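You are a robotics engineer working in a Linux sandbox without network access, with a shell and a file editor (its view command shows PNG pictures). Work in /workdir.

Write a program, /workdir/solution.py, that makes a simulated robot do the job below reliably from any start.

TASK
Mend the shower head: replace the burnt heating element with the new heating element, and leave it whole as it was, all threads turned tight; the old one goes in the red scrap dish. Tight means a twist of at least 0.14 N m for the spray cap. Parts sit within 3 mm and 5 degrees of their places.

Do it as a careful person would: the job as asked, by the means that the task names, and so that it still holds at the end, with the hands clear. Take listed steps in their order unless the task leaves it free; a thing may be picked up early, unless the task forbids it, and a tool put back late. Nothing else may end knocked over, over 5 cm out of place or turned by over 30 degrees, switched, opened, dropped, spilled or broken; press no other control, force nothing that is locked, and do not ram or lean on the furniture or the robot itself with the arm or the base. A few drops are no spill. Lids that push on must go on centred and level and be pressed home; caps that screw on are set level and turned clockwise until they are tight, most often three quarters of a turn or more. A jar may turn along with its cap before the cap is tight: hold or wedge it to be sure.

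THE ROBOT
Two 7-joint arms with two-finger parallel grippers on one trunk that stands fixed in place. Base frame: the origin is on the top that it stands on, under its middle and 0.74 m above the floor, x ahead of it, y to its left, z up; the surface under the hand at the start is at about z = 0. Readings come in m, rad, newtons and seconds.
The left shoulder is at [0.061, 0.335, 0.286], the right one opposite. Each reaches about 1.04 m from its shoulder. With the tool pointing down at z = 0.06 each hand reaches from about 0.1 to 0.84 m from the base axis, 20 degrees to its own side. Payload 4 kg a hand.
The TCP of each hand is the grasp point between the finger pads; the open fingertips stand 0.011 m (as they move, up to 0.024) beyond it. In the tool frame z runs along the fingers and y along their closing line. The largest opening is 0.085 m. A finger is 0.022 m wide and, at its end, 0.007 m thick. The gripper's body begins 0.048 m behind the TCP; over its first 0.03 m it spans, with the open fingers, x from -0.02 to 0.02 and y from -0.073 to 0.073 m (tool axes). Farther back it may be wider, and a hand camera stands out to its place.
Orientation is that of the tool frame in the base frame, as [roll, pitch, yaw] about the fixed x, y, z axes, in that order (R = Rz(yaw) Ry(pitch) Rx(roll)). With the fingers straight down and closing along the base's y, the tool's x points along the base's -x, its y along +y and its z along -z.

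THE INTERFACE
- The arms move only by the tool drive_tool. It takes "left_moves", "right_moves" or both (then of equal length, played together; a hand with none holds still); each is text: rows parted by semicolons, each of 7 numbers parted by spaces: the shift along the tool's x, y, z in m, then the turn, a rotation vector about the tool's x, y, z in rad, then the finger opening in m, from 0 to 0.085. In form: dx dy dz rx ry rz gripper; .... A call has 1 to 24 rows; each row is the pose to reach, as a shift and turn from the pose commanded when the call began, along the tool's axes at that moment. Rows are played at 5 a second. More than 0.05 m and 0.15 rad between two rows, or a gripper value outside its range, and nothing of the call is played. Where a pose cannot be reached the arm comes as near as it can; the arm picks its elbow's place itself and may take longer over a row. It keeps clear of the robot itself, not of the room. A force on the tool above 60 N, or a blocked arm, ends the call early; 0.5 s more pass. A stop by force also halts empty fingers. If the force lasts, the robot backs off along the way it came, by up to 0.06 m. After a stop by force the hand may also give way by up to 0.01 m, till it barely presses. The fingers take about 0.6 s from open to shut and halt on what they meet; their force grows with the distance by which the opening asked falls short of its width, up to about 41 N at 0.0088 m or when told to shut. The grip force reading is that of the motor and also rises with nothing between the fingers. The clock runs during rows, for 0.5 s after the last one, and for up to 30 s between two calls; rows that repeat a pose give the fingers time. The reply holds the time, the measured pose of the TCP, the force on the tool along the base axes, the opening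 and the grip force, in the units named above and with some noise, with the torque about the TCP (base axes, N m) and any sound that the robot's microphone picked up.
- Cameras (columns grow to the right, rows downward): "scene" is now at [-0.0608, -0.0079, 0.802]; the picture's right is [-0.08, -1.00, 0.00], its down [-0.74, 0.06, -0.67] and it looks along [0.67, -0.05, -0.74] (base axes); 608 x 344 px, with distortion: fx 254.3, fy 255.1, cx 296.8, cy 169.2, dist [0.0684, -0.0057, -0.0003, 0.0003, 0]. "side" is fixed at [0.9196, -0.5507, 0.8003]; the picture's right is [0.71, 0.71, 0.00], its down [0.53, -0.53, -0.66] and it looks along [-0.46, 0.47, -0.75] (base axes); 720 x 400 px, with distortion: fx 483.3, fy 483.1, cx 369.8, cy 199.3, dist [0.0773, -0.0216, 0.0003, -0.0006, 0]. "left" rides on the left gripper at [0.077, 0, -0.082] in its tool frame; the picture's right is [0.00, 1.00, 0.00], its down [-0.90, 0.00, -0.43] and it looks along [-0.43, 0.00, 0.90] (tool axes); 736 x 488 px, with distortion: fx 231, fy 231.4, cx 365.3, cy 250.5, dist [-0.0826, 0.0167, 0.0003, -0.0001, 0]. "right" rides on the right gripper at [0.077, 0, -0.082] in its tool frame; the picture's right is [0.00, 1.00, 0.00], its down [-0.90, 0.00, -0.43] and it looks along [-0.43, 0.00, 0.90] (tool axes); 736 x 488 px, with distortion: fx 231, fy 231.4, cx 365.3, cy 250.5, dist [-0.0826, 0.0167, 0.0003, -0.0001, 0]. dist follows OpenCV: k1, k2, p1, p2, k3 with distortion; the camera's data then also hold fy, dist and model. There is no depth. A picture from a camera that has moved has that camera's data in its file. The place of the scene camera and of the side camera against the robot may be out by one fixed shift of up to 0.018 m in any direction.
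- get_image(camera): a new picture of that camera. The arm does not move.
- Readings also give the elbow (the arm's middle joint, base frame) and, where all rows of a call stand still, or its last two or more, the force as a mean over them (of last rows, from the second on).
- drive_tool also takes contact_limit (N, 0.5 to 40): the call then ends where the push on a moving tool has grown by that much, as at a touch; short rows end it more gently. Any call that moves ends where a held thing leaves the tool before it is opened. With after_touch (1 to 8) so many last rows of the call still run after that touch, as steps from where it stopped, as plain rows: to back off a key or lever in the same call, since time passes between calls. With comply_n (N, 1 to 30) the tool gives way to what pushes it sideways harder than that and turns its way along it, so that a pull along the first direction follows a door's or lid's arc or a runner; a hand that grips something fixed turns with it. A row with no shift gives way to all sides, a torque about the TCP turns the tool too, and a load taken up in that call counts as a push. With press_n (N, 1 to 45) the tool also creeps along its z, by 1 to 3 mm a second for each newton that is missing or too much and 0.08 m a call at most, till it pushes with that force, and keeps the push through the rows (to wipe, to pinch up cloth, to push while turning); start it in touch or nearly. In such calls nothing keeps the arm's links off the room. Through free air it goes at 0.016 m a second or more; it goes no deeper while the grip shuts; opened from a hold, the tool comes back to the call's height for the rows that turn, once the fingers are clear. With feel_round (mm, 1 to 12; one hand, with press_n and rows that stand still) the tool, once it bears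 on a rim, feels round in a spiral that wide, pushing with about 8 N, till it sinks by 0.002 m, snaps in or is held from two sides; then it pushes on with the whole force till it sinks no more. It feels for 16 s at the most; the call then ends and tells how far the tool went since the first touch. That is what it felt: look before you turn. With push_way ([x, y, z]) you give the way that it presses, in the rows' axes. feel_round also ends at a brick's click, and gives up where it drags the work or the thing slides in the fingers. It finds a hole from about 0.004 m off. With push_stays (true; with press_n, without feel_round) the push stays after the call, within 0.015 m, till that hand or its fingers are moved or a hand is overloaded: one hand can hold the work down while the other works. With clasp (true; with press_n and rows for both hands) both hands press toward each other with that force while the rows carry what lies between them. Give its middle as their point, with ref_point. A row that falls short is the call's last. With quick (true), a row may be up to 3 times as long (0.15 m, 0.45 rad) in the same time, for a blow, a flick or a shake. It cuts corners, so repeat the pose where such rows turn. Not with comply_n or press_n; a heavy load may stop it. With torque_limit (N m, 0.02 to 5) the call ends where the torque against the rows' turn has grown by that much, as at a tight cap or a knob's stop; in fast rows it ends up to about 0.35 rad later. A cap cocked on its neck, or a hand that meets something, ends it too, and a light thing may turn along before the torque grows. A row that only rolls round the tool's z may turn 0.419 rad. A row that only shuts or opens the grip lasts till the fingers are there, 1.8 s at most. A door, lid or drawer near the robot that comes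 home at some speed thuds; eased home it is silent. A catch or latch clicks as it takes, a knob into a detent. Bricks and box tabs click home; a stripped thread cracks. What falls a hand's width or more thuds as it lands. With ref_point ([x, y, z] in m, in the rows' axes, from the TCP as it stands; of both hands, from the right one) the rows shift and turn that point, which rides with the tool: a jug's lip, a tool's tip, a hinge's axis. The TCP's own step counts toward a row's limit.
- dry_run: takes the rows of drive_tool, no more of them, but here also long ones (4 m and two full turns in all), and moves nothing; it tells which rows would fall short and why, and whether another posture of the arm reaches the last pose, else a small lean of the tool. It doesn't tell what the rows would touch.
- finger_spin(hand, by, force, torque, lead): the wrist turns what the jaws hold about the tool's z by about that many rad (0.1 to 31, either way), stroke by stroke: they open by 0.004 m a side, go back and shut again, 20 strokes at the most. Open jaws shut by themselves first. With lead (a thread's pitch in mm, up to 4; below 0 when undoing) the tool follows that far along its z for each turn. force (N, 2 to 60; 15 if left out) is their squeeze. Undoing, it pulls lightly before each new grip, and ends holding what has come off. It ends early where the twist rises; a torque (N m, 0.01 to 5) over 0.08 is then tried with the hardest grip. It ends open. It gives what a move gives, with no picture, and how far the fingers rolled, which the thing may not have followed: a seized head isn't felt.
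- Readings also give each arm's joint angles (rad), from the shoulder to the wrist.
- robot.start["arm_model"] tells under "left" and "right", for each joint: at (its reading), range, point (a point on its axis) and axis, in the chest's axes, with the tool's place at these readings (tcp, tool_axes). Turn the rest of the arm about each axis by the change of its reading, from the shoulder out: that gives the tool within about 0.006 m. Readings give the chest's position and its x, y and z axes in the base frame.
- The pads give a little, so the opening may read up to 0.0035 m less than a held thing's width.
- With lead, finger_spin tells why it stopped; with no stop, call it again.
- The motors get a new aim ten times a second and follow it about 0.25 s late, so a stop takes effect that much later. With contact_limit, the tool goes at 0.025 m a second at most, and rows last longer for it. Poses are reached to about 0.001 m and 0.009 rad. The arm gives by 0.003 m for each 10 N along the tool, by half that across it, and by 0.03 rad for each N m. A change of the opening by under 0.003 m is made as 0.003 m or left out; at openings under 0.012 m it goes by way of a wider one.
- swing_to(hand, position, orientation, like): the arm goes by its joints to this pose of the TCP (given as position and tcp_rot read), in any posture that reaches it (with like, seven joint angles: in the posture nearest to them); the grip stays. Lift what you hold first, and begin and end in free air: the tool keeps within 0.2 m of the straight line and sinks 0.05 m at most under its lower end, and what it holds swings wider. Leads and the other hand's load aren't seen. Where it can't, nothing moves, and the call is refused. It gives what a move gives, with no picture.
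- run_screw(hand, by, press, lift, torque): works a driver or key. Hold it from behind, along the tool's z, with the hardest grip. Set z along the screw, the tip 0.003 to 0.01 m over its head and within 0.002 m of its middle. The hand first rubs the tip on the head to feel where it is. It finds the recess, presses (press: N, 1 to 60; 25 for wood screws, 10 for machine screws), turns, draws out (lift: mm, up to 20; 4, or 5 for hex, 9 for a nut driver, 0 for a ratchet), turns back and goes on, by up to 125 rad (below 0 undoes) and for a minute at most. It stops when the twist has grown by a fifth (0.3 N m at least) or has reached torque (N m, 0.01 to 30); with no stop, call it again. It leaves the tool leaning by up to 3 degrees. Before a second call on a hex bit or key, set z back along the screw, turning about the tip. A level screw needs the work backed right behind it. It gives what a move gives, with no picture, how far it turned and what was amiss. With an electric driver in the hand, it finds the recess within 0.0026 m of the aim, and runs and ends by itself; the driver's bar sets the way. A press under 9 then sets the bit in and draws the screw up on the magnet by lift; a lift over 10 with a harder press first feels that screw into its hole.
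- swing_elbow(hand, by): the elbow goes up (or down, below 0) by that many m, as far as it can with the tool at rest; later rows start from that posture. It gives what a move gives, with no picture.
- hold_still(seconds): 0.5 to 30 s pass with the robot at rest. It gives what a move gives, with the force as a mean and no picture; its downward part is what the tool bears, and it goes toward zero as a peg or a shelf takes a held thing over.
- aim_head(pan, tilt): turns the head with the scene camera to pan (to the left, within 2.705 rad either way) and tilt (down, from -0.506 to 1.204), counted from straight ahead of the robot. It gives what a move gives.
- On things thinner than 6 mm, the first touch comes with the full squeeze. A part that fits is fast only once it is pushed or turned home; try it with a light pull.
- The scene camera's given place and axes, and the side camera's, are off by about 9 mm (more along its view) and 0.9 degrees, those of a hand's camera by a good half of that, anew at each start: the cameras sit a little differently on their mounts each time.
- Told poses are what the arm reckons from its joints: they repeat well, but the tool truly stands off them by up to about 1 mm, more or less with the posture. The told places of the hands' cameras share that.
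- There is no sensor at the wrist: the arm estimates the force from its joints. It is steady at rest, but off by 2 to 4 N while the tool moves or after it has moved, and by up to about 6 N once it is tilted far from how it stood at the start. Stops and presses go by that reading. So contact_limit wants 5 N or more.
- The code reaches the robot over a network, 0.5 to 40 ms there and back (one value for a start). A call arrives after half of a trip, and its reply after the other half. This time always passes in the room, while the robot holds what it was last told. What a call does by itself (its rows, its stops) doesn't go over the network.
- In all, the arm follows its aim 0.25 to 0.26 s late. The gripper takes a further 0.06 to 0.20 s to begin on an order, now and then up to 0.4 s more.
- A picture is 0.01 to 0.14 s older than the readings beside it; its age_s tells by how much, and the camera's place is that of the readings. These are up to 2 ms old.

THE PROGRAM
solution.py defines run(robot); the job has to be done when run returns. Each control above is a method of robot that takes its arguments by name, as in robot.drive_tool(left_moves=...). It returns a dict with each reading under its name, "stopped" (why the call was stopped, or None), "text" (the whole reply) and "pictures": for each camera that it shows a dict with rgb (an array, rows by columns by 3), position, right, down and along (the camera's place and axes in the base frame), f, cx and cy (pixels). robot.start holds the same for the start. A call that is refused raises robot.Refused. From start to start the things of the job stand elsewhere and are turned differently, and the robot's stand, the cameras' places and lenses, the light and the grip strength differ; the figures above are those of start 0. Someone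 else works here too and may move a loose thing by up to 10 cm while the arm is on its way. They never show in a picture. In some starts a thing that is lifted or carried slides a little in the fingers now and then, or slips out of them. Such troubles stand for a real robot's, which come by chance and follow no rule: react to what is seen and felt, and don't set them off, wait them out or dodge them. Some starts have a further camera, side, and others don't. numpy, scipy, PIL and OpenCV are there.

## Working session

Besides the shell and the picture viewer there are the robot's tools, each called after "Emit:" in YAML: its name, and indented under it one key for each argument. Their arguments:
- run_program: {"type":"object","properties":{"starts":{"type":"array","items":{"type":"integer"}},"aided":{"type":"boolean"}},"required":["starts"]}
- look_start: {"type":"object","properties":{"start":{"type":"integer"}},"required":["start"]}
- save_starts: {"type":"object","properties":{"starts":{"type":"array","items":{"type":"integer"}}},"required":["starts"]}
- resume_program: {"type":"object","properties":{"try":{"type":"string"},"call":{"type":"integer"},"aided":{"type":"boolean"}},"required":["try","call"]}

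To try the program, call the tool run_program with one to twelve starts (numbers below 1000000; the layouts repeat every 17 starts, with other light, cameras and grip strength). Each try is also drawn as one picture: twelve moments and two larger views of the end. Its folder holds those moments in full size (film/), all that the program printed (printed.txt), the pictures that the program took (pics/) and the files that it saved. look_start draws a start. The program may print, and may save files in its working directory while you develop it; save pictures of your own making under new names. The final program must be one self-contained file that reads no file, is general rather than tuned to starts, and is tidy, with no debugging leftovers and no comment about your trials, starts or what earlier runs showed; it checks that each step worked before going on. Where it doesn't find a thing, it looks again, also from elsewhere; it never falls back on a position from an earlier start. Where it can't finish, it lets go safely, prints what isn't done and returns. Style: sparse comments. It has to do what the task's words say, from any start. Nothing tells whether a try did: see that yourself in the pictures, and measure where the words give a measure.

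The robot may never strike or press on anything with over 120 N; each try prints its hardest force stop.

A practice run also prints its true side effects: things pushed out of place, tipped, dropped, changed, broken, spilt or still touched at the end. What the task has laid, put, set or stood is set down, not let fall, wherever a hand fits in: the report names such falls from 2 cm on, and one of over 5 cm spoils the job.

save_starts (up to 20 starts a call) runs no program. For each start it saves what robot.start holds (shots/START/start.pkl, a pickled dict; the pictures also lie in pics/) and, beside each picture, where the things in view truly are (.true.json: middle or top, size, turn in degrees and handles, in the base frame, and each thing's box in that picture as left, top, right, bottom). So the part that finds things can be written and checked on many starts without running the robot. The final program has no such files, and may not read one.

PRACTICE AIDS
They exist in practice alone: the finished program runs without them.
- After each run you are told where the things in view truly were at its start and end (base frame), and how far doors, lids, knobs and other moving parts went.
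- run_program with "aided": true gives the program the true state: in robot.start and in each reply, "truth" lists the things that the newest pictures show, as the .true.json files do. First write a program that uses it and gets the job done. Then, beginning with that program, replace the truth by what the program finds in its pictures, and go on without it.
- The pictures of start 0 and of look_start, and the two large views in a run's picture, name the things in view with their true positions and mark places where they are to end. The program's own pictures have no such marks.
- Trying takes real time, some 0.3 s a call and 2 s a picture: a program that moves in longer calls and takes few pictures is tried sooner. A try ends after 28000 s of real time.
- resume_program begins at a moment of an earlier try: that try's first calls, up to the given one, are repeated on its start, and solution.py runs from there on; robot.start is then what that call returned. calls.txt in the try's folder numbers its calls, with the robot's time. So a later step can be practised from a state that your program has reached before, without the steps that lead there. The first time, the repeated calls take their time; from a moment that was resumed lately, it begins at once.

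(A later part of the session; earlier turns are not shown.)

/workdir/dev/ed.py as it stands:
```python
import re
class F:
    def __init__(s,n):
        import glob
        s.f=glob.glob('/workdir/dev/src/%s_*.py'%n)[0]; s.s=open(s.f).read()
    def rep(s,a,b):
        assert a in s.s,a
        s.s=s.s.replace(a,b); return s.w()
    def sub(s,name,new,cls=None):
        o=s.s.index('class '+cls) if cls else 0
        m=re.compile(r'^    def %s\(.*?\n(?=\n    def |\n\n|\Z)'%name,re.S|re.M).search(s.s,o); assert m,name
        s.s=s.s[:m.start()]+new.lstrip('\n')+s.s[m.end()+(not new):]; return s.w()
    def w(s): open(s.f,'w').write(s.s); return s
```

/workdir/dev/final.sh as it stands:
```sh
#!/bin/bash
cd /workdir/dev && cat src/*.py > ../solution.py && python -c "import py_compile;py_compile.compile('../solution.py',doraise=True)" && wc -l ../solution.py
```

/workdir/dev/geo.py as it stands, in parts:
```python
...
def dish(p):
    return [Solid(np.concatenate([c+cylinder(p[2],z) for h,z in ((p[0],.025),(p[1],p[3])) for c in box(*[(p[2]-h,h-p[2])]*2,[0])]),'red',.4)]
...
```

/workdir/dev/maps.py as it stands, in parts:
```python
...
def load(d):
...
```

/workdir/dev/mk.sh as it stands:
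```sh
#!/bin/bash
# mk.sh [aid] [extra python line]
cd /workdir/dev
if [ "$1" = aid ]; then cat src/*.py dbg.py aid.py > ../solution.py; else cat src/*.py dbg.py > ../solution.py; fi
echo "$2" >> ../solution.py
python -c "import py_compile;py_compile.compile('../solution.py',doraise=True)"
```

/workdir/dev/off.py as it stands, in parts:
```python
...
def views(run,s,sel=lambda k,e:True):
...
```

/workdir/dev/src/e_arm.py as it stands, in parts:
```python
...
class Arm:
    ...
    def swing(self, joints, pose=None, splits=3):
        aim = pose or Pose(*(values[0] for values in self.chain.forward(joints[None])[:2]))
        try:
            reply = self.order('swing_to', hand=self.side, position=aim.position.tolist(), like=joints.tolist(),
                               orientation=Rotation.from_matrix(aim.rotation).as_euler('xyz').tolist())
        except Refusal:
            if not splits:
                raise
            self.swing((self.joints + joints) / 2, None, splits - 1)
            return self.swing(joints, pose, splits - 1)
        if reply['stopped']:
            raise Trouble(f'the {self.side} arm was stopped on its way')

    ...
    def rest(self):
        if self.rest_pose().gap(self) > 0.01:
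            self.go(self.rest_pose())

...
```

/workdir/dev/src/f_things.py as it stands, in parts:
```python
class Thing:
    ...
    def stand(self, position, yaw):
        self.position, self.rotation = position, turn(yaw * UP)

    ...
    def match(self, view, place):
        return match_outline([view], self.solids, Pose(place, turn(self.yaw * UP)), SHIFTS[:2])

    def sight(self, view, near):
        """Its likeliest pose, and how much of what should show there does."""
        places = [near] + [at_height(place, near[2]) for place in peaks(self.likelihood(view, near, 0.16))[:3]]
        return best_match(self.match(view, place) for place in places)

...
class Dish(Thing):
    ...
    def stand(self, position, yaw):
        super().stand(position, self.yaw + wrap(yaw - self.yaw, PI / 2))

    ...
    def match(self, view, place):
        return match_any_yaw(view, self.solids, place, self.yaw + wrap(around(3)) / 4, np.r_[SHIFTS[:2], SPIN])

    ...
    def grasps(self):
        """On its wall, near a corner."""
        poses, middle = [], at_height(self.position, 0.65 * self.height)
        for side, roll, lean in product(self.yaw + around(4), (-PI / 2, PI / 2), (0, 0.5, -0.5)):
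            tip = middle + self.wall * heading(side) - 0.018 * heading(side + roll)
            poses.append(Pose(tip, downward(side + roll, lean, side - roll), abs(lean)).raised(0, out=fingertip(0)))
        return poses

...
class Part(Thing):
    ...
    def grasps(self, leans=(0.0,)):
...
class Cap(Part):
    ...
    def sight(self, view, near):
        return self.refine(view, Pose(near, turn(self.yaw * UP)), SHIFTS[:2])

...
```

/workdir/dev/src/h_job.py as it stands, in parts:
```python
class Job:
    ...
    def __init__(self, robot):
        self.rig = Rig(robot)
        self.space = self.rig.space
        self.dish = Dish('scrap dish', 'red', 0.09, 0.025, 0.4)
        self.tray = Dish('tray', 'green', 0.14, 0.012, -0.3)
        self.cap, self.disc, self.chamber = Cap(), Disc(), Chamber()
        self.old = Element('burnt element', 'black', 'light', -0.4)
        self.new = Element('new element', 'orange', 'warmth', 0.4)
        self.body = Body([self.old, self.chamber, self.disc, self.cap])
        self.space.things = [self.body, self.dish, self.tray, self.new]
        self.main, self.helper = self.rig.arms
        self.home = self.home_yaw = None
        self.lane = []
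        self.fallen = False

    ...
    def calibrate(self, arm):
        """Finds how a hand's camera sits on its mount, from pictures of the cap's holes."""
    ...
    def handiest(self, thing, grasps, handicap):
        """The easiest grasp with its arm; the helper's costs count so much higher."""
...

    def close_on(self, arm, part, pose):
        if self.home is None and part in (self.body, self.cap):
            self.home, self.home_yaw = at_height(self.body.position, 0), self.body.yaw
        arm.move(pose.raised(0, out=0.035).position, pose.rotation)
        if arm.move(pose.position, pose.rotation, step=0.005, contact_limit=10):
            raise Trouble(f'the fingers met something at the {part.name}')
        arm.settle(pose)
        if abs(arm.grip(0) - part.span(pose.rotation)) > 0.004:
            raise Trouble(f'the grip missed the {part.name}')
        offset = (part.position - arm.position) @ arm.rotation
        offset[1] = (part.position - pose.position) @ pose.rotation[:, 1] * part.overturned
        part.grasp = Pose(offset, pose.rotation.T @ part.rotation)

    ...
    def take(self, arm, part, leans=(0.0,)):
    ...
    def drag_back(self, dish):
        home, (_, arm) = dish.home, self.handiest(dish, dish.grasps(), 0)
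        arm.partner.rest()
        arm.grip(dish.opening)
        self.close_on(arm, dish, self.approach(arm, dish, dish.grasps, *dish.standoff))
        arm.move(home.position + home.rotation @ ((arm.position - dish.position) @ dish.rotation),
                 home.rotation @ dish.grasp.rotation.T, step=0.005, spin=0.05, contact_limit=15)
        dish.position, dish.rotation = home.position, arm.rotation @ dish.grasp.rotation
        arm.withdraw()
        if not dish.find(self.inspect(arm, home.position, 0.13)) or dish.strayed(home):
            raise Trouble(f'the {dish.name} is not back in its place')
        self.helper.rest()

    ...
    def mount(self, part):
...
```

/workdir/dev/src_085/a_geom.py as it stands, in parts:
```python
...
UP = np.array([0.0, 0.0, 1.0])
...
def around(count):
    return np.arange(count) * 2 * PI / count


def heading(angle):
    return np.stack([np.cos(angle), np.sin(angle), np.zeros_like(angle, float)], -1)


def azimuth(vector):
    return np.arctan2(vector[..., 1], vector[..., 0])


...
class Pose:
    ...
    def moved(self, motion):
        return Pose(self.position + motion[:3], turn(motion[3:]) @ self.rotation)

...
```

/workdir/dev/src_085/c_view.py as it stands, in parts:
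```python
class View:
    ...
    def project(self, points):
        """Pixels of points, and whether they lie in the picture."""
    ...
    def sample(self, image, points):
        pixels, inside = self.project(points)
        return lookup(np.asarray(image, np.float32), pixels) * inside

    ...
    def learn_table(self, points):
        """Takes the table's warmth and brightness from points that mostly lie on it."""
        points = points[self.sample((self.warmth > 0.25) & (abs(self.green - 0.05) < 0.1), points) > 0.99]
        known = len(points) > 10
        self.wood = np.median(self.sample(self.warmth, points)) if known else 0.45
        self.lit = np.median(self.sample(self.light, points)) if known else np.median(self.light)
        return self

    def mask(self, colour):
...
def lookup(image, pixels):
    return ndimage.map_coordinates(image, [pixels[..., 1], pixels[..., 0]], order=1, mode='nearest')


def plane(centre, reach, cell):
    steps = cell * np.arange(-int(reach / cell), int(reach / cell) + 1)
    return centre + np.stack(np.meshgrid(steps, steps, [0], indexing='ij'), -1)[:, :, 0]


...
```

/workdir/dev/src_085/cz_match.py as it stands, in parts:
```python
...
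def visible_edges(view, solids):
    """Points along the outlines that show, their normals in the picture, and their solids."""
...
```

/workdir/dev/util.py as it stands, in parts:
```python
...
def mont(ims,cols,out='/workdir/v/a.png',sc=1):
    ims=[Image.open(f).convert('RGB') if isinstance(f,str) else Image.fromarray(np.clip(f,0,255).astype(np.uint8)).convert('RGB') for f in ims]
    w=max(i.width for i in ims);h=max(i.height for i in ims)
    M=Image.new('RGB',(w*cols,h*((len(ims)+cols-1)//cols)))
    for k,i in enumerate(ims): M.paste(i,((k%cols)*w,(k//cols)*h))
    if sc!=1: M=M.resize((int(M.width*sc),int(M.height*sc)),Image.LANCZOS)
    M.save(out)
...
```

```bash
cd /workdir/dev && python - <<'EOF'
import pickle,numpy as np
np.set_printoptions(precision=4,suppress=True)
for n in pickle.load(open('/workdir/runs/091_start290/notes.pkl','rb'))[:8]: print(*n)
from off import *
vs=views(91,290,lambda k,e:k<=22)
mont([cv2.resize(v.rgb.astype(np.uint8),(490,325)) for v in vs[:6]],3)
EOF
cat src/cz_match.py | sed -n 1,100p
```

```text
10 sight scrap dish [ 0.1694 -0.1161  0.    ] 0.009742444226360029 0.22629908 0
14 sight scrap dish [ 0.168 -0.108  0.   ] 0.0007424442263600512 0.25563163 0
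18 sight scrap dish [ 0.1627 -0.1168  0.    ] -0.007658780175341214 0.25948358 0
22 sight scrap dish [ 0.171  -0.1184  0.    ] -0.003257555773639949 0.22792989 0
36 sight scrap dish [ 0.1694 -0.1166  0.    ] 0.01174244422636003 0.23522234 0
40 sight scrap dish [ 0.1677 -0.1078  0.    ] 0.0037424442263600385 0.25891018 0
44 sight scrap dish [ 0.1631 -0.1172  0.    ] 0.00034121982465878763 0.26010182 0
48 sight scrap dish [ 0.1706 -0.115   0.    ] 0.015742444226360047 0.23680262 0
HOLE_RINGS = np.array([0.029, 0.037, 0.045])
SHIFTS, TILTS, SPIN = np.split(np.diag([0.01, 0.01, 0.01, 0.3, 0.3, 0.3]), [3, 5])


class Solid:
    """A convex piece of a thing; in `channel` it exceeds its surroundings by about `contrast`."""

    def __init__(self, points, channel=None, contrast=0.0, flat=False):
        self.points, self.channel, self.contrast, self.flat = np.array(points), channel, contrast, flat

    def moved(self, position, rotation=np.eye(3), shown=True):
        channel = self.channel if shown else None
        return Solid(position + self.points @ rotation.T, channel, self.contrast, self.flat and shown)

    def contour(self, view):
        """Corners of its outline in space and in the picture, with the sides that start there."""
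        pixels = view.project(self.points)[0]
        order = cv2.convexHull(pixels.astype(np.float32), returnPoints=False)[:, 0]
        return self.points[order], pixels[order], pixels[np.roll(order, -1)] - pixels[order]

    def shade(self, view, margin):
        """The pixels that it covers."""
        corners, image = self.contour(view)[1].round().astype(np.int32), np.zeros_like(view.clear)
        return cv2.polylines(cv2.fillConvexPoly(image, corners, 1), [corners], True, 1, 2 * margin) > 0

    def covers(self, view, pixels, margin):
        _, corners, sides = self.contour(view)
        normals = sides[:, ::-1] * [1, -1] / (norm(sides, axis=1, keepdims=True) + 1e-9)
        return (pixels @ normals.T - (corners * normals).sum(1)).max(-1) < margin * (len(corners) > 2)


def cylinder(radius, *heights):
    return np.concatenate([radius * heading(around(48)) + z * UP for z in heights])


def box(xs, ys, zs):
    return np.array(list(product(xs, ys, zs)))


def visible_edges(view, solids):
    """Points along the outlines that show, their normals in the picture, and their solids."""
    found = []
    depth = [norm(solid.points.mean(0) - view.position) for solid in solids]
    for solid, own in zip(solids, depth):
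        if solid.channel:
            corners, _, sides = solid.contour(view)
            lengths = norm(sides, axis=1) + 1e-9
            along = np.linspace(0, lengths.sum(), int(min(lengths.sum() / 2, 90)) + 2)[1:-1]
            share, side = np.modf(np.interp(along, np.r_[0, lengths.cumsum()], np.arange(len(sides) + 1)))
            side = side.astype(int)
            points = corners[side] + share[:, None] * (np.roll(corners, -1, 0) - corners)[side]
            pixels, shown = view.project(points)[0], view.sees(points)
            for other, distance in zip(solids, depth):
                if other is not solid and not other.flat and (distance < own or other.channel == solid.channel):
                    shown &= ~other.covers(view, pixels, 1)
            found.append((points[shown], (sides[:, ::-1] * [1, -1] / lengths[:, None])[side[shown]], solid))
    return found


def edge_marks(view, points, normals, solid, reach):
    """For each quarter pixel across an outline, how clearly an edge of the right kind lies there."""
    pixels = view.project(points)[0][:, None] + normals[:, None] * np.arange(-reach - 5, reach + 6)[:, None] / 4
    profile = lookup(getattr(view, solid.channel), pixels)
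    step = (ndimage.gaussian_filter1d(profile[:, :-10] - profile[:, 10:], 2)[..., None] / solid.contrast).max(2)
    return (step == ndimage.maximum_filter1d(step, 9)) * np.tanh((step - 0.2).clip(0))


def edge_rates(view, points, normals, pose, freedoms):
    """How many quarter pixels each freedom moves each point across the outline."""
    nudged = points + 0.01 * (freedoms[:, None, :3] + np.cross(freedoms[:, None, 3:], points - pose.position))
    return 400 * ((view.project(nudged)[0] - view.project(points)[0]) * normals).sum(2)


def lattice(count, dimensions):
    return np.array(list(product(np.linspace(-1, 1, count), repeat=dimensions)))


def match_outline(views, solids, pose, freedoms, rounds=(1, 0.5, 0.2, 0.08), bias=0.01):
    """The pose at which the outline best meets the pictures' edges, and the share that does.

    Each row of `freedoms` is the largest shift and turn to try.
    """
    count = 13 if len(freedoms) <= 3 else 3
    steps, total, share = lattice(count, len(freedoms)), 0, 0
    for scale in rounds:
        placed = [solid.moved(pose.position, pose.rotation) for solid in solids]
        edges = [(view, *edge) for view in views for edge in visible_edges(view, placed) if len(edge[0])]
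        if sum(len(edge[1]) for edge in edges) < 12:
            return pose, 0
        rates = scale * np.hstack([edge_rates(*edge[:3], pose, freedoms) for edge in edges])
        reach, blur = int(abs(rates).sum(0).max()) + 12, max(3.5, 0.72 * norm(rates, axis=0).max() / (count - 1))
        marks = np.concatenate([edge_marks(*edge, reach) for edge in edges])
        marks = (2.5 * blur * ndimage.gaussian_filter1d(marks, blur)).clip(0, 1)
        shares = marks[np.arange(len(marks)), (steps @ rates + reach + 0.5).astype(int)].sum(1) / (len(marks) + 10)
        best = (shares - bias * norm(total + scale * steps, axis=1) ** 2).argmax()
        total, share = total + scale * steps[best], shares[best]
        pose = pose.moved(scale * steps[best] @ freedoms)
    return pose, share
```

View /workdir/v/a.png

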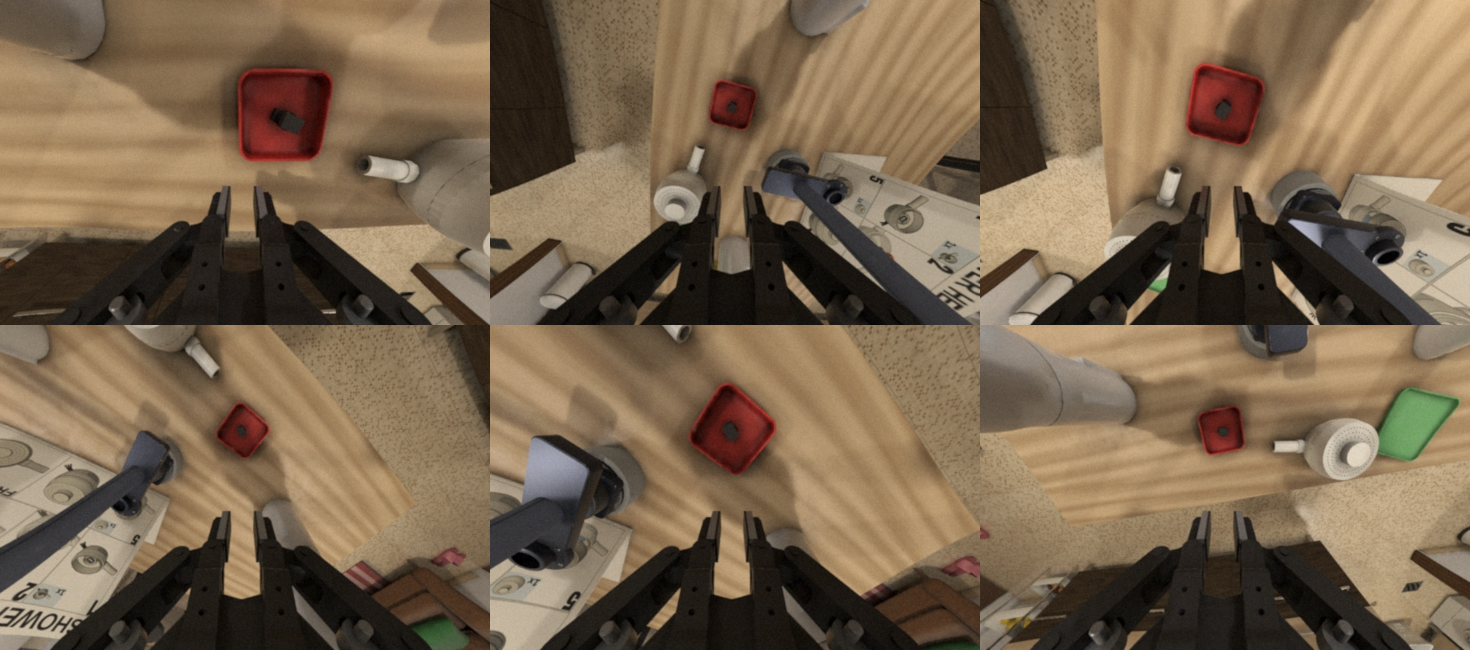

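```bash
cd /workdir/dev && cat src/c_view.py; sed -n 100,145p src/cz_match.py; cat shares.py; cat m16.py; cat util.py
```

```text
class View:
    """A picture with the pose of its camera, and the spheres that block its sight."""

    def __init__(self, picture, spheres, doubt=4):
        self.rgb = picture['rgb'].astype(np.float32)
        red, green, blue = np.log(cv2.GaussianBlur(self.rgb, (0, 0), 1) + 4).transpose(2, 0, 1)
        self.warmth, self.green, self.light = red - blue, green - (red + blue) / 2, (red + green + blue) / 3
        self.red = red - green
        self.spheres, self.clear = spheres, np.ones(self.light.shape, np.float32)
        self.doubt = doubt  # pixels by which the told pose may be out
        axes = np.column_stack([picture[name] for name in ('right', 'down', 'along')])
        self.told = np.array(picture['position']), turn(turn_vector(axes))
        self.position, self.axes = self.told
        self.focal = np.array([picture['f'], picture.get('fy', picture['f'])])
        self.centre = np.array([picture['cx'], picture['cy']])
        self.dist = np.array(picture.get('dist', [0] * 5), float)
        self.size = np.array(self.rgb.shape[1::-1])

    def mount(self, error):
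        """Corrects the told pose by a shift and a turn in the camera's own axes."""
        position, axes = self.told
        self.position, self.axes = position + axes @ error[:3], axes @ turn(error[3:])
        return self

    def project(self, points):
        """Pixels of points, and whether they lie in the picture."""
        local = (points - self.position) @ self.axes
        depth = np.maximum(local[..., 2], 1e-3)
        x, y = (local[..., 0] / depth).clip(-3, 3), (local[..., 1] / depth).clip(-3, 3)
        k1, k2, p1, p2, k3 = self.dist
        r2 = x * x + y * y
        gain = 1 + r2 * (k1 + r2 * (k2 + r2 * k3)) + 2 * p1 * y + 2 * p2 * x
        pixels = np.stack([x * gain + p2 * r2, y * gain + p1 * r2], -1) * self.focal + self.centre
        inside = (depth > 0.01) & (r2 < 6) & (pixels >= 0).all(-1) & (pixels <= self.size - 1).all(-1)
        return pixels, inside

    def on_plane(self, pixels, position, rotation):
        """Where the rays of pixels meet the x-y plane of a frame, in that frame."""
        flat = cv2.undistortPoints(((pixels - self.centre) / self.focal)[:, None], np.eye(3), self.dist)[:, 0]
        rays = np.column_stack([flat, np.ones(len(flat))]) @ self.axes.T @ rotation
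        eye = (self.position - position) @ rotation
        return (eye - rays * eye[2] / np.minimum(rays[:, 2:], -1e-3))[:, :2]

    @cached_property
    def dots(self):
        """Pixels of small spots that are darker than all that is round them."""
        grey = np.log(self.rgb.mean(2) + 4)
        fine = cv2.GaussianBlur(grey, (0, 0), 0.9)
        depth = cv2.GaussianBlur(grey, (0, 0), 2.2) - fine
        lone = cv2.erode(fine, cv2.circle(np.zeros((7, 7), np.uint8), (3, 3), 3, 1)) - fine > 0.05
        rows, columns = np.argwhere((lone & (depth == cv2.dilate(depth, np.ones((5, 5)))))[1:-1, 1:-1]).T + 1
        before, after = (np.array([depth[rows, columns + k], depth[rows + k, columns]]) for k in (-1, 1))
        offsets = (before - after) / (before + after - 2 * depth[rows, columns] - 1e-9) / 2
        return np.r_[([columns, rows] + offsets).T, [[0, 0]]]

    def sample(self, image, points):
        pixels, inside = self.project(points)
        return lookup(np.asarray(image, np.float32), pixels) * inside

    def sees(self, points):
        """Whether points are in the picture and not behind an arm or its load."""
        rays = points.reshape(-1, 3) - self.position
        length = norm(rays, axis=1, keepdims=True)
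        centres = self.spheres[0] - self.position
        along = rays / length @ centres.T
        hidden = (along > 0) & (along < length) & ((centres ** 2).sum(1) - along ** 2 < self.spheres[1] ** 2)
        return (self.sample(self.clear, points) > 0.99) & ~hidden.any(1).reshape(points.shape[:-1])

    def hide(self, solids, margin=1):
        for solid in solids:
            self.clear[solid.shade(self, margin)] = 0
        return self

    def learn_table(self, points):
        """Takes the table's warmth and brightness from points that mostly lie on it."""
        points = points[self.sample((self.warmth > 0.25) & (abs(self.green - 0.05) < 0.1), points) > 0.99]
        known = len(points) > 10
        self.wood = np.median(self.sample(self.warmth, points)) if known else 0.45
        self.lit = np.median(self.sample(self.light, points)) if known else np.median(self.light)
        return self

    def mask(self, colour):
        warmth, green, light = self.warmth - self.wood, self.green, self.light - self.lit
        pale = (self.warmth < 0.55 * self.wood) & (abs(green) < 0.13)
        return {'red': lambda: (green < -0.2) & (warmth > 0),
                'green': lambda: (green > 0.22) & (warmth < 0),
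                'white': lambda: pale & (light > -0.35) & (warmth > -0.48),
                'blue': lambda: (warmth < -0.85) & (green < 0.22),
                'orange': lambda: (warmth > 0.5) & (green > -0.2) & (self.red > 0.3),
                'black': lambda: (warmth < -0.15) & (light < -0.55),
                'bright': lambda: light > -0.6,
                'wood': lambda: (self.warmth > 0.68 * self.wood) & (warmth < 0.22) & (abs(green - 0.05) < 0.1),
                'backdrop': lambda: (self.warmth > 0.68 * self.wood) | (green > 0.13)}[colour]()

    @cached_property
    def print_marks(self):
        """Up to 1 on pale paper with print, and -1 on the table or the floor."""
        backdrop, bright = self.mask('backdrop'), self.mask('bright') * self.clear
        ink = bright * ~backdrop * (cv2.morphologyEx(self.light, cv2.MORPH_BLACKHAT, np.ones((9, 9))) > 0.06)
        return cv2.blur(bright * np.where(backdrop, -1, 4 * cv2.blur(ink, (25, 25))).clip(-1, 1), (5, 5))

    def spots(self, colour, radius, near, within):
        """How well each place at the height of `near` fits a round patch of a colour."""
        cell = max(radius / 8, 0.002)
        grid = plane(near, within + 2 * radius, cell)
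        patch = self.sample(self.mask(colour), grid)
        patch[patch > 0] *= self.sees(grid[patch > 0])
        r = norm(plane(np.zeros(3), 2 * radius, cell), axis=2) / radius
        inner, outer = r < 1, (r > 1.5) & (r < 1.9)
        score = cv2.filter2D(patch, -1, inner / inner.sum() - outer / outer.sum())
        nearness = np.interp(norm(grid - near, axis=2), [0, within], [1, 0.4], right=0)
        return grid, ndimage.gaussian_filter(score, 2) * nearness

    def circles(self, channel, edges, near, within):
        """How well each place at the height of `near` fits the middle of edges (radius, contrast)."""
        grid, offsets = plane(near, within + 0.06, 0.0015), plane(np.zeros(3), 0.06, 0.0015)
        slopes = np.gradient(ndimage.gaussian_filter(self.sample(getattr(self, channel), grid), 0.7))
        slopes /= np.hypot(*slopes) + 0.02
        r = norm(offsets, axis=2) + 1e-9
        rings = sum(-np.sign(contrast) * np.exp(-((r - radius) / 0.0015) ** 2) for radius, contrast in edges)
        score = sum(cv2.filter2D(slopes[k], -1, rings * offsets[..., k] / r) for k in (0, 1)) / abs(rings).sum()
        return grid, score * (norm(grid - near, axis=2) < within)


def lookup(image, pixels):
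    return ndimage.map_coordinates(image, [pixels[..., 1], pixels[..., 0]], order=1, mode='nearest')


def plane(centre, reach, cell):
    steps = cell * np.arange(-int(reach / cell), int(reach / cell) + 1)
    return centre + np.stack(np.meshgrid(steps, steps, [0], indexing='ij'), -1)[:, :, 0]


def peaks(*maps):
    """The places at which maps of (grid, score) peak, the highest first."""
    score = np.max([score for _, score in maps], 0)
    found = (score == ndimage.maximum_filter(score, 9)) & (score > 0.08)
    return list(maps[0][0][found][np.argsort(-score[found])])



def match_any_yaw(view, solids, place, yaws, freedoms):
    return best_match(match_outline([view], solids, Pose(place, turn(yaw * UP)), freedoms) for yaw in yaws)


def best_match(matches):
    return max(matches, key=lambda match: match[1])


def hole_radii(view, dots, face):
    return norm(view.on_plane(dots, face.position, face.rotation), axis=1)


def nearest_rings(radii):
    return HOLE_RINGS[abs(radii[:, None] - HOLE_RINGS).argmin(1)]


def ring_misses(view, dots, face):
    """How far dots lie from the nearest ring of holes in the cap's face."""
    radii = hole_radii(view, dots, face)
    return radii - nearest_rings(radii)


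def match_holes(view, face, freedoms):
    """The pose of the cap's face, from a rough one, and the dots that are its holes."""
    radii = norm(plane(np.zeros(3), 0.05, 0.001), axis=2) - HOLE_RINGS[1]
    pattern = np.cos(2 * PI * radii / 0.008) * (abs(radii) < 0.012)
    votes = []
    for z in np.arange(-3, 4) * 0.005:
        flat = view.on_plane(view.dots, face.position + z * face.rotation[:, 2], face.rotation)
        counts = np.histogram2d(*1000 * flat.T, np.arange(-180.5, 181))[0]
        _, most, _, (y, x) = cv2.minMaxLoc(cv2.filter2D(counts, -1, pattern))
        votes.append((most, (x - 180) / 1000, (y - 180) / 1000, z))
    face = Pose(face.position + face.rotation @ max(votes)[1:], face.rotation)
    for tolerance in (0.0025, 0.002, 0.001):
        holes = view.dots[abs(ring_misses(view, view.dots, face)) < tolerance]
        if len(holes) > 12:
            fit = least_squares(lambda x: 1000 * ring_misses(view, holes, face.moved(x @ freedoms)),
                                np.zeros(len(freedoms)), loss='soft_l1', f_scale=0.2)
            face = face.moved(fit.x @ freedoms)
    misses = abs(ring_misses(view, view.dots, face))
    facing = (view.position - face.position) @ face.rotation[:, 2] > 0.06
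    likely = facing and (misses < 0.0008).sum() > 0.7 * (misses < 0.004).sum()
    return face, view.dots[(misses < 0.0008) & likely]


import pickle,glob,sys,numpy as np,collections
D=collections.defaultdict(list)
for f in sorted(glob.glob('/workdir/runs/*/notes.pkl')):
    r=int(f.split('/')[3][:3])
    if int(sys.argv[1])<=r<=int(sys.argv[2]):
        for n in pickle.load(open(f,'rb')):
            if n[1]=='sight': D[n[2]].append((round(float(n[5]),2),f.split('/')[3][9:]+':'+str(n[0])))
for k,v in D.items():
    v.sort();print(k,len(v),'median',v[len(v)//2][0],' '.join(f'{a}@{b}' for a,b in v[:9]))
from maps import *
from multiprocessing import Pool
def one(d):
    s,V,places,P=load(d); T=TR[s%17]; o=[]
    for v in V: v.spheres=(np.zeros((0,3)),np.zeros(0))
    for D,p,yaw in ((Dish('d','red',.09,.025,.4),places[0],T['shower scrap']['yaw']),(Dish('t','green',.14,.012,-.3),places[1],T['new heating element']['yaw'])):
        r=[]
        for v in V[-3:]:
            D.stand(p+[.008,.008,0],azimuth(p)); pose,sh=D.sight(v,D.position)
            r.append('%.2f/%d/%d'%(sh,1000*norm(pose.position-p),np.degrees(wrap(azimuth(pose.rotation[:,0])-np.radians(yaw),PI/2))))
        o.append(' '.join(r))
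    return s%17,s,o
if __name__=='__main__':
    with Pool(2) as p:
        for r in sorted(p.map(one,[d for r in ('078','082','085') for d in sorted(glob.glob(f'/workdir/runs/{r}_*'))])): print(*r)
import json,glob,pickle,numpy as np,cv2
from PIL import Image
np.set_printoptions(precision=4,suppress=True,linewidth=200)
def tru(s):
    T={}
    for f in glob.glob(f'/workdir/shots/{s}/pics/*.true.json'):
        for t in json.load(open(f))['things']: T[t['name']]=t
    return T
def start(s): return pickle.load(open(f'/workdir/shots/{s}/start.pkl','rb'))
def mont(ims,cols,out='/workdir/v/a.png',sc=1):
    ims=[Image.open(f).convert('RGB') if isinstance(f,str) else Image.fromarray(np.clip(f,0,255).astype(np.uint8)).convert('RGB') for f in ims]
    w=max(i.width for i in ims);h=max(i.height for i in ims)
    M=Image.new('RGB',(w*cols,h*((len(ims)+cols-1)//cols)))
    for k,i in enumerate(ims): M.paste(i,((k%cols)*w,(k//cols)*h))
    if sc!=1: M=M.resize((int(M.width*sc),int(M.height*sc)),Image.LANCZOS)
    M.save(out)
def shots(run,pat='shot_*'):
    d=glob.glob(f'/workdir/runs/{run:03d}_*')[0]
    return [pickle.load(open(f,'rb')) for f in sorted(glob.glob(f'{d}/{pat}.pkl'))]
def P(o): return list(o['pictures'].values())[0]
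def log(run,s):
    return pickle.load(open(f'/workdir/runs/{run:03d}_start{s}/log.pkl','rb'))
def src(pat='*'):
    return ''.join(open(f).read() for f in sorted(glob.glob(f'/workdir/dev/src/{pat}_*.py')))
```

```bash
cd /workdir/dev && nproc; python shares.py 48 58; cat maps.py | head -40; ls ../runs | wc -l; ls ../runs/085_start272/pics | wc -l; ls ../runs/085_start272; cat ../runs/085_start272/pics/*right.json | head -c 900; df -h /workdir | tail -1
```

```text
2
spray cap 1324 median 2.0 1.16@140:424 1.16@161:434 1.16@161:436 1.18@154:378 1.2@133:349 1.2@136:380 1.2@136:382 1.2@139:396 1.2@154:374
shower head 2522 median 0.74 0.43@193:360 0.43@193:360 0.48@199:370 0.48@199:370 0.49@138:356 0.49@138:356 0.49@158:328 0.49@158:328 0.49@189:202
new element 204 median 0.55 0.0@136:70 0.22@195:260 0.22@195:281 0.23@195:267 0.23@195:323 0.25@195:246 0.25@195:252 0.25@195:264 0.25@195:277
scrap dish 57 median 0.54 0.41@148:230 0.48@133:175 0.48@148:232 0.48@191:268 0.48@191:283 0.49@192:222 0.49@193:259 0.49@199:263 0.5@139:242
heating chamber 56 median 0.59 0.46@144:275 0.46@151:279 0.48@137:225 0.5@139:284 0.51@145:274 0.51@158:264 0.52@161:296 0.52@191:320 0.53@154:229
baffle disc 62 median 0.62 0.51@133:259 0.53@199:356 0.54@132:315 0.55@134:324 0.57@136:313 0.57@191:165 0.57@191:361 0.57@193:347 0.57@199:353
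from off import *
import os
TR={s:tru(s) for s in range(17)}
TRIES=[d for r in ('063','064','074','078') for d in sorted(glob.glob(f'/workdir/runs/{r}_*'))]
def load(d):
    s=int(d.split('start')[1]); T=TR[s%17]
    fs=[f for f in sorted(glob.glob(d+'/pics/*.png')) if not os.path.basename(f).startswith('000')][:12]
    places=[at_height(np.array(T[n].get('centre',T[n].get('top')),float),0) for n in ('shower scrap','new heating element','spray cap')]
    V=[]
    for f in fs:
        j=json.load(open(f[:-4]+'.json')); j['rgb']=np.array(Image.open(f).convert('RGB'))
        v=View(j,None); v.far='scene' in f; v.name=os.path.basename(f)[:-4]
        if not v.far:
            C=np.column_stack([[0,1,0],[-0.9026,0,-0.4305],[-0.4305,0,0.9026]]); R=v.axes@C.T; p=v.position-R@[0.077,0,-0.082]
            v.hide([x.moved(p,R) for x in gripper_solids(0 if len(V) in (0,2) else 0.085)],12)
        v.learn_table(np.concatenate([p+0.12*heading(around(30)) for p in places])); V.append(v)
    L=T.get('shower leaflet'); P=None
    if L:
        u,w=np.meshgrid(np.linspace(-.21,.21,29),np.linspace(0.25,1,16))
        P=np.stack([u,-0.0965+w*0.153,0.265*w],-1).reshape(-1,3)@turn(np.radians(L['yaw'])*UP).T+at_height(np.array(L['centre']),0)
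    return s,V,places,P
def build(V,places):
    sp=Space()
    for v in V: sp.carve(v,7 if v.far else 4,places[2])
    sp.refresh(); return sp
def score(sp,places,P):
    zone=(norm(sp.ground-places[2],axis=2)<0.5)
    vol=int(sp.taken[zone].sum())
    return (round(1000*sp.distance(P,table=False).max()) if P is not None else None),vol
if __name__=='__main__':
    o=[]
    for d in TRIES:
        s,V,places,P=load(d); o.append((s%17,s,*score(build(V,places),places,P)))
    for l in range(17): print('L%d'%l,[x[1:] for x in o if x[0]==l])
291
162
calls.txt
film
film.png
pics
printed.txt
solution.py
{"position": [0.3533, -0.3313, 0.3891], "right": [-0.0005, 1.0, 0.0004], "down": [0.9025, 0.0003, 0.4307], "along": [0.4307, 0.0006, -0.9025], "f": 231.0, "cx": 365.3, "cy": 250.5, "fy": 231.4, "dist": [-0.0826, 0.0167, 0.0003, -0.0001, 0], "model": "radial", "age_s": 0.028}{"position": [0.1992, -0.6845, 0.7], "right": [-0.9306, -0.3661, 0.0028], "down": [-0.3618, 0.9208, 0.1464], "along": [-0.0562, 0.1352, -0.9892], "f": 231.0, "cx": 365.3, "cy": 250.5, "fy": 231.4, "dist": [-0.0826, 0.0167, 0.0003, -0.0001, 0], "model": "radial", "age_s": 0.051}{"position": [0.1992, -0.6845, 0.6999], "right": [-0.9306, -0.366, 0.0029], "down": [-0.3617, 0.9208, 0.1465], "along": [-0.0563, 0.1352, -0.9892], "f": 231.0, "cx": 365.3, "cy": 250.5, "fy": 231.4, "dist": [-0.0826, 0.0167, 0.0003, -0.0001, 0], "model": "radial", "age_s": 0.047}{"position": [0.4698, -0.175, 0.7069], "right": [0.3512, -0.9363, 0/dev/vda        252G  6.5G   75G   8% /
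```

```bash
cd /workdir/dev && cat > m18.py <<'EOF'
from maps import *
from multiprocessing import Pool
def one(d):
    try: s,V,places,P=load(d)
    except Exception as e: return None
    o={}
    for v in V:
        cam=v.name.split('_')[1]
        pts=places[0]+0.025*heading(around(12))+0.005*UP
        ok=v.sample(v.mask('red')*v.clear,pts)>.99
        ring=np.concatenate([p+0.12*heading(around(30)) for p in places]); ring=ring[v.sample(v.mask('wood')*v.clear,ring)>.99]
        if ok.sum()>8 and len(ring)>10:
            o.setdefault(cam,[]).append((np.median(v.sample(v.red,pts[ok]))-np.median(v.sample(v.red,ring)), v.wood, np.median(v.sample(v.green,pts[ok])), v.lit))
    main=V[-1].name.split('_')[1]
    return [(d.split('/')[-1],c+('*' if c==main else ''),*np.median(x,0).round(2)) for c,x in o.items()]
if __name__=='__main__':
    ds=[d for r in ('053','063','064','074','078','082','085','087') for d in sorted(glob.glob(f'/workdir/runs/{r}_*'))]
    with Pool(2) as p: R=sum([r for r in p.map(one,ds) if r],[])
    pickle.dump(R,open('m18.pkl','wb'))
    for sel in (lambda c:c!='scene',lambda c:c=='scene'):
        X=sorted([r for r in R if sel(r[1])],key=lambda r:r[2]); print(len(X),np.percentile([r[2] for r in X],[5,25,50,75,95]))
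        for r in X[:8]+X[-3:]: print(*r)
EOF
python m18.py
```

```text
multiprocessing.pool.RemoteTraceback: 
"""
Traceback (most recent call last):
  File "/workdir/dev/m18.py", line 14, in one
    main=V[-1].name.split('_')[1]
         ~^^^^
IndexError: list index out of range
"""

The above exception was the direct cause of the following exception:

Traceback (most recent call last):
  File "/workdir/dev/m18.py", line 18, in <module>
    with Pool(2) as p: R=sum([r for r in p.map(one,ds) if r],[])
                                         ~~~~~^^^^^^^^
IndexError: list index out of range
```

```bash
cd /workdir/dev && sed -i 's/^    o={}$/    o={}\n    if not V: return None/' m18.py && python m18.py
```

```text
117 [0.634 0.72  0.75  0.79  0.862]
074_start226 right 0.52 0.52 -0.3 4.85
064_start214 left 0.54 0.36 -0.29 5.09
085_start274 left 0.57 0.49 -0.32 4.91
087_start291 left 0.59 0.35 -0.35 4.92
078_start241 left 0.6 0.4 -0.32 5.29
064_start212 left 0.61 0.59 -0.35 4.87
082_start260 left 0.64 0.31 -0.35 5.14
074_start223 left 0.65 0.36 -0.37 4.82
082_start262 left* 0.89 0.54 -0.44 4.76
078_start228 right* 0.91 0.4 -0.48 4.91
078_start228 left 0.94 0.37 -0.49 4.89
65 [0.8  0.83 0.88 0.91 0.95]
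064_start204 scene 0.79 0.45 -0.43 4.78
078_start244 scene 0.79 0.54 -0.43 4.97
064_start215 scene 0.8 0.5 -0.39 4.79
078_start229 scene 0.8 0.47 -0.43 4.9
078_start232 scene 0.8 0.55 -0.45 4.81
078_start233 scene 0.8 0.42 -0.39 4.91
064_start210 scene 0.81 0.43 -0.42 4.9
064_start213 scene 0.81 0.39 -0.41 4.82
074_start226 scene 0.96 0.52 -0.5 4.69
085_start274 scene 0.96 0.55 -0.49 4.75
085_start286 scene 0.96 0.51 -0.49 4.64
```

```bash
cd /workdir/dev && cat > m19.py <<'EOF'
from off import *
ims=[]
for run,ks in ((91,(10,14,18)),(90,(4,15,119))):
  for v in views(run,290,lambda k,e:k in ks):
    v.learn_table(plane(np.array([.17,-.11,0]),.2,.02))
    D=Dish('d','red',.09,.025,.4); D.stand(np.array([.169,-.114,0]) if v.k!=15 else np.array([.129,-.152,0]),0)
    pose,sh=D.sight(v,D.position)
    r=[]
    for side in (.084,.087,.09,.093,.096):
        E=Dish('d','red',side,.025,.4); E.stand(pose.position,azimuth(pose.rotation[:,0])); r.append(E.match(v,pose.position)[1])
    pts,nor,sol=visible_edges(v,[D.solids[0].moved(pose.position,pose.rotation)])[0]
    px=v.project(pts)[0][:,None]+nor[:,None]*np.arange(-6,7)[:,None]
    print(run,v.k,np.round(r,2),np.round(lookup(v.red,px).mean(0),2))
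    c=v.project(pose.position)[0].astype(int); x0,y0=max(c[0]-90,0),max(c[1]-90,0)
    im=cv2.resize(v.rgb[y0:y0+180,x0:x0+180],None,fx=2.5,fy=2.5,interpolation=cv2.INTER_NEAREST)
    for p in v.project(pts)[0]: cv2.circle(im,tuple(((p-[x0,y0]+.5)*2.5).astype(int).tolist()),1,(0,255,255),-1)
    ims.append(im)
mont(ims,3)
EOF
python m19.py
```

```text
91 10 [0.38 0.25 0.22 0.22 0.21] [0.77 0.71 0.66 0.6  0.55 0.49 0.41 0.33 0.28 0.25 0.23 0.23 0.23]
91 14 [0.3  0.49 0.26 0.24 0.24] [1.14 1.04 0.93 0.8  0.67 0.55 0.44 0.34 0.28 0.24 0.23 0.23 0.22]
91 18 [0.34 0.47 0.26 0.25 0.24] [1.12 1.02 0.91 0.78 0.66 0.53 0.42 0.33 0.27 0.24 0.23 0.23 0.23]
90 4 [0.25 0.27 0.41 0.24 0.23] [1.28 1.23 1.17 1.1  1.01 0.89 0.75 0.59 0.44 0.33 0.27 0.24 0.23]
90 15 [0.27 0.29 0.46 0.31 0.25] [1.21 1.23 1.21 1.14 1.03 0.9  0.74 0.57 0.42 0.31 0.25 0.23 0.22]
90 119 [0.29 0.29 0.49 0.3  0.25] [1.24 1.24 1.2  1.13 1.01 0.87 0.71 0.54 0.4  0.3  0.25 0.23 0.23]
```

View /workdir/v/a.png

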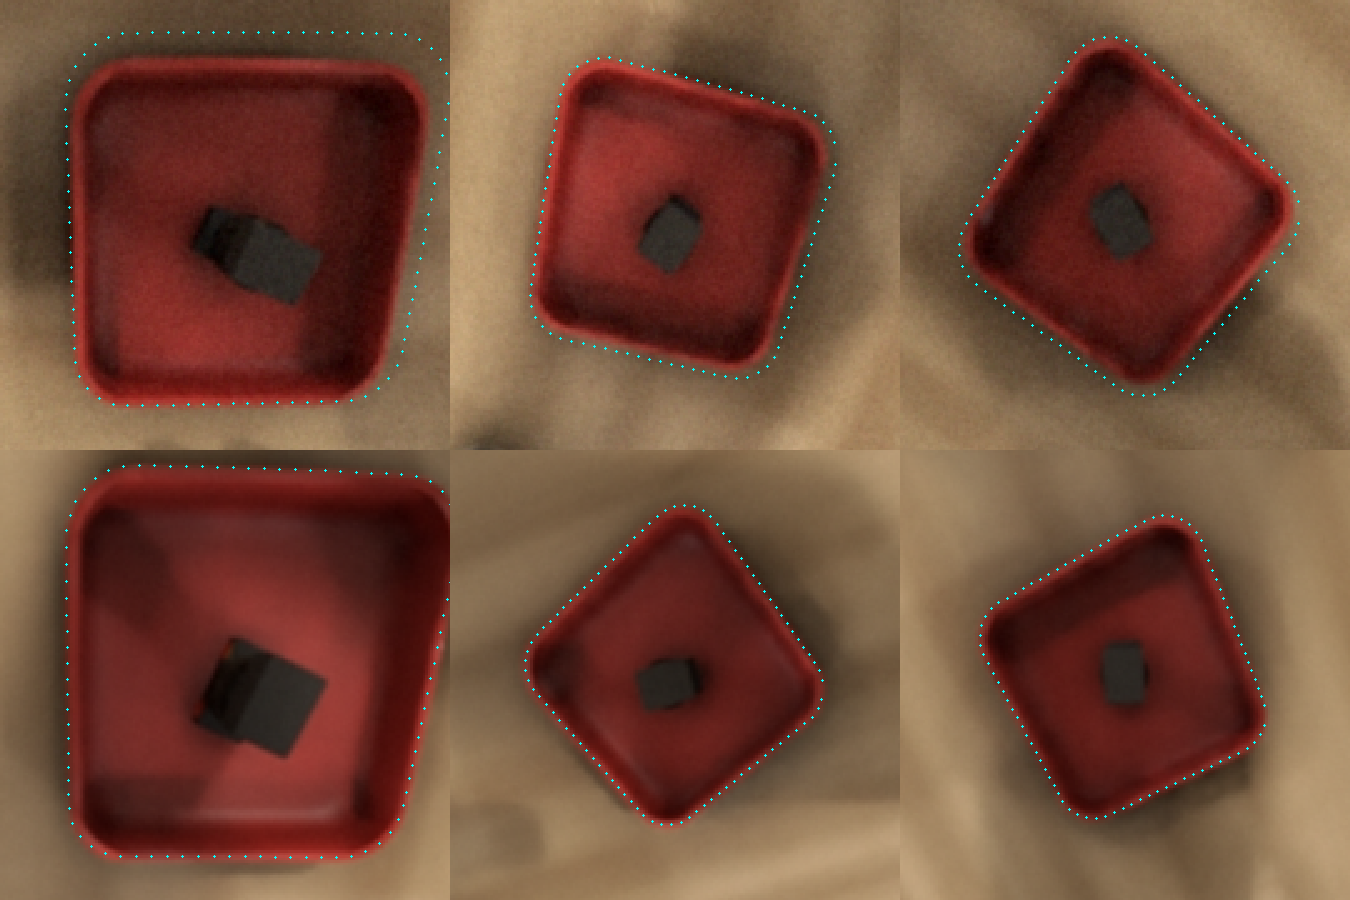

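```bash
cd /workdir/dev && python - <<'EOF'
from ed import *
h=F('h')
h.rep("0.09, 0.025, 0.4)","0.09, 0.025, 0.28)").rep("0.14, 0.012, -0.3)","0.14, 0.012, -0.2)")
h.rep('''            arm.partner.rest()
            if not arm.mount.any():
                self.calibrate(arm)
            self.take(arm, self.new''','''            self.get_ready(arm)
            self.take(arm, self.new''')
h.rep('''        home, (_, arm) = dish.home, self.handiest(dish, dish.grasps(), 0)
        arm.partner.rest()
''','''        home, (_, arm) = dish.home, self.handiest(dish, dish.grasps(), 0.5)
        self.get_ready(arm)
''')
h.rep('''    def close_on(self, arm, part, pose):''','''    def get_ready(self, arm):
        arm.partner.rest()
        if not arm.mount.any():
            self.calibrate(arm)

    def close_on(self, arm, part, pose):''')
e=F('e')
e.rep('''            if not splits:
                raise
''','''            if not splits:
                self.shunned.append(joints)
                raise
''')
EOF
sed -i "s/.025,.4)/.025,.28)/; s/.012,-.3)/.012,-.2)/" m16.py && python m16.py | head -40; ./mk.sh x "_RESUME=('087_start291',13); _STAGE=lambda j:(_shove('dish',-0.6)(j),_shove('tray',0.6,0.06)(j))"
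```

```text
0 272 ['0.74/3/0 0.00/11/-29 0.47/10/-4', '0.69/3/0 0.61/7/0 0.69/6/0']
1 273 ['0.69/9/0 0.00/11/-34 0.67/11/0', '0.71/8/0 0.72/10/0 0.68/7/0']
2 240 ['0.71/9/0 0.00/11/21 0.00/11/21', '0.76/5/0 0.76/7/0 0.75/6/0']
2 274 ['0.67/8/0 0.00/11/21 0.51/6/-3', '0.74/10/0 0.74/4/0 0.74/6/0']
3 241 ['0.68/4/0 0.00/11/25 0.60/1/0', '0.71/6/-1 0.72/1/0 0.69/2/0']
3 258 ['0.74/4/-1 0.00/11/25 0.65/4/0', '0.72/6/0 0.73/3/0 0.71/5/0']
3 275 ['0.63/6/0 0.00/11/25 0.63/12/0', '0.69/1/0 0.62/6/0 0.66/6/0']
4 242 ['0.73/3/0 0.00/11/-34 0.63/1/0', '0.75/9/0 0.76/2/0 0.73/4/0']
4 276 ['0.64/4/0 0.00/11/-34 0.59/4/0', '0.69/11/0 0.69/4/0 0.69/5/0']
5 260 ['0.69/13/0 0.00/11/22 0.64/11/0', '0.68/17/0 0.71/9/0 0.68/10/0']
5 277 ['0.68/4/0 0.00/11/22 0.71/8/0', '0.71/3/0 0.70/4/0 0.66/4/0']
6 244 ['0.67/4/0 0.00/11/-16 0.61/3/0', '0.72/5/0 0.72/5/0 0.71/6/0']
6 261 ['0.73/6/0 0.00/11/-16 0.64/7/0', '0.73/6/0 0.74/6/0 0.75/4/0']
6 278 ['0.69/9/0 0.00/11/-16 0.59/10/-1', '0.75/6/0 0.75/7/0 0.75/7/0']
7 228 ['0.57/0/1 0.00/11/16 0.19/10/-7', '0.68/4/-1 0.68/1/0 0.70/1/0']
7 262 ['0.59/12/2 0.00/11/16 0.55/15/2', '0.65/12/0 0.65/10/0 0.66/9/0']
7 279 ['0.66/9/0 0.53/5/0 0.60/6/2', '0.71/11/0 0.73/6/0 0.72/7/0']
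8 229 ['0.67/7/0 0.00/11/-28 0.58/8/0', '0.74/10/0 0.74/6/0 0.73/6/0']
8 263 ['0.67/4/0 0.00/11/-28 0.62/6/0', '0.74/6/0 0.73/7/0 0.73/8/0']
8 280 ['0.65/8/0 0.00/11/-28 0.71/7/0', '0.72/14/0 0.72/7/0 0.71/11/1']
9 230 ['0.62/3/0 0.00/11/-28 0.00/11/-28', '0.66/6/1 0.66/3/0 0.67/2/0']
9 264 ['0.71/1/0 0.00/11/-28 0.53/2/0', '0.74/5/0 0.73/1/0 0.73/2/0']
9 281 ['0.57/3/0 0.00/11/-28 0.00/11/-28', '0.57/13/0 0.60/4/0 0.61/5/0']
10 231 ['0.73/11/0 0.00/11/19 0.72/13/0', '0.75/11/-1 0.76/10/-1 0.76/11/0']
10 265 ['0.73/9/0 0.00/11/19 0.73/10/0', '0.77/6/0 0.76/5/-1 0.76/9/0']
11 232 ['0.72/9/0 0.00/11/-5 0.36/10/-9', '0.75/7/1 0.75/10/0 0.72/10/0']
11 266 ['0.63/8/-1 0.00/11/-5 0.57/10/0', '0.73/9/0 0.70/9/0 0.72/9/0']
12 233 ['0.72/8/0 0.00/11/-26 0.63/8/1', '0.72/12/0 0.73/6/0 0.72/9/0']
12 267 ['0.54/12/-1 0.00/11/-26 0.13/11/11', '0.64/16/0 0.66/13/0 0.67/15/0']
12 284 ['0.75/4/0 0.00/11/-26 0.00/8/-9', '0.71/8/0 0.69/2/0 0.71/1/0']
13 268 ['0.68/6/0 0.00/11/40 0.67/6/0', '0.19/12/9 0.72/7/0 0.68/7/0']
14 269 ['0.59/8/0 0.00/11/28 0.62/11/0', '0.00/11/-35 0.64/9/0 0.62/3/0']
14 286 ['0.65/2/0 0.00/11/28 0.71/1/0', '0.00/11/-35 0.73/2/0 0.72/3/0']
15 270 ['0.66/8/-1 0.00/11/29 0.58/5/-1', '0.73/11/0 0.73/6/0 0.73/6/0']
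16 237 ['0.52/1/0 0.00/11/-43 0.59/6/0', '0.62/9/0 0.61/4/0 0.62/5/0']
16 271 ['0.50/0/0 0.00/11/-43 0.60/3/0', '0.60/8/0 0.62/2/0 0.60/4/0']
```

Emit:
resume_program:
  try: "087_start291"
  call: 417

```text
start 291: the program ran to its end; ended at 915 s after 136 calls; force stops 0; side effects: none; picture: runs/092_start291/film.png
truly, at the start (base frame, m): shower body middle [0.577, -0.024, 0.033], turned 31.0 degrees; new heating element middle [0.673, 0.204, 0.026], turned 10.0 degrees; spray cap middle [0.596, -0.012, 0.084], turned 31.0 degrees; shower scrap top [0.363, -0.089, 0.004], turned 55.0 degrees; shower leaflet middle [0.308, 0.275, 0.133], turned 32.0 degrees; small green tray middle [0.673, 0.204, 0.006], turned 10.0 degrees; red scrap dish middle [0.363, -0.089, 0.013], turned 55.0 degrees
truly, at the end (base frame, m): shower body middle [0.577, -0.024, 0.033], turned 31.0 degrees; new heating element middle [0.596, -0.012, 0.058], turned 31.0 degrees; spray cap middle [0.596, -0.012, 0.084], turned 24.0 degrees; burnt heating element middle [0.364, -0.095, 0.026], turned 89.0 degrees; shower scrap top [0.364, -0.092, 0.004], turned 55.0 degrees; guava middle [0.062, 0.859, 0.395], turned -45.0 degrees; guava middle [-0.018, 0.811, 0.395], turned -45.0 degrees; medicine box middle [-0.055, 0.928, 0.404], turned 43.0 degrees
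truly, parts that move: kitchen light switch slides from 0 (shut) to 4 (open) mm: -0 at the start, -0 to -0 on the way, -0 at the end
shove [ 0.3639 -0.091   0.    ] -> [ 0.3371 -0.1557  0.    ] room 0.05661655898961162
None shoved 19 [ 0.3374 -0.1551  0.    ] -69.44248476985577
checked 28 [ 0.3413 -0.1563  0.    ] -68.72311955087628 [ 0.3639 -0.091   0.    ]
shove [0.674 0.203 0.   ] -> [0.6511 0.2584 0.    ] room 0.28657459761814197
None shoved 56 [0.652  0.2584 0.    ] 45.378257374361226
checked 67 [0.654  0.2545 0.    ] 45.060446090328 [0.674 0.203 0.   ]
cpu 13
```

```bash
cd /workdir/dev && ./final.sh && python unused.py; awk 'length>120' ../solution.py; cp -r src src_093; cp ../solution.py solution_093.py
```

```text
1968 ../solution.py
unused ['_', 'run']
span {'rotation'}
span {'rotation'}
span {'rotation'}
```

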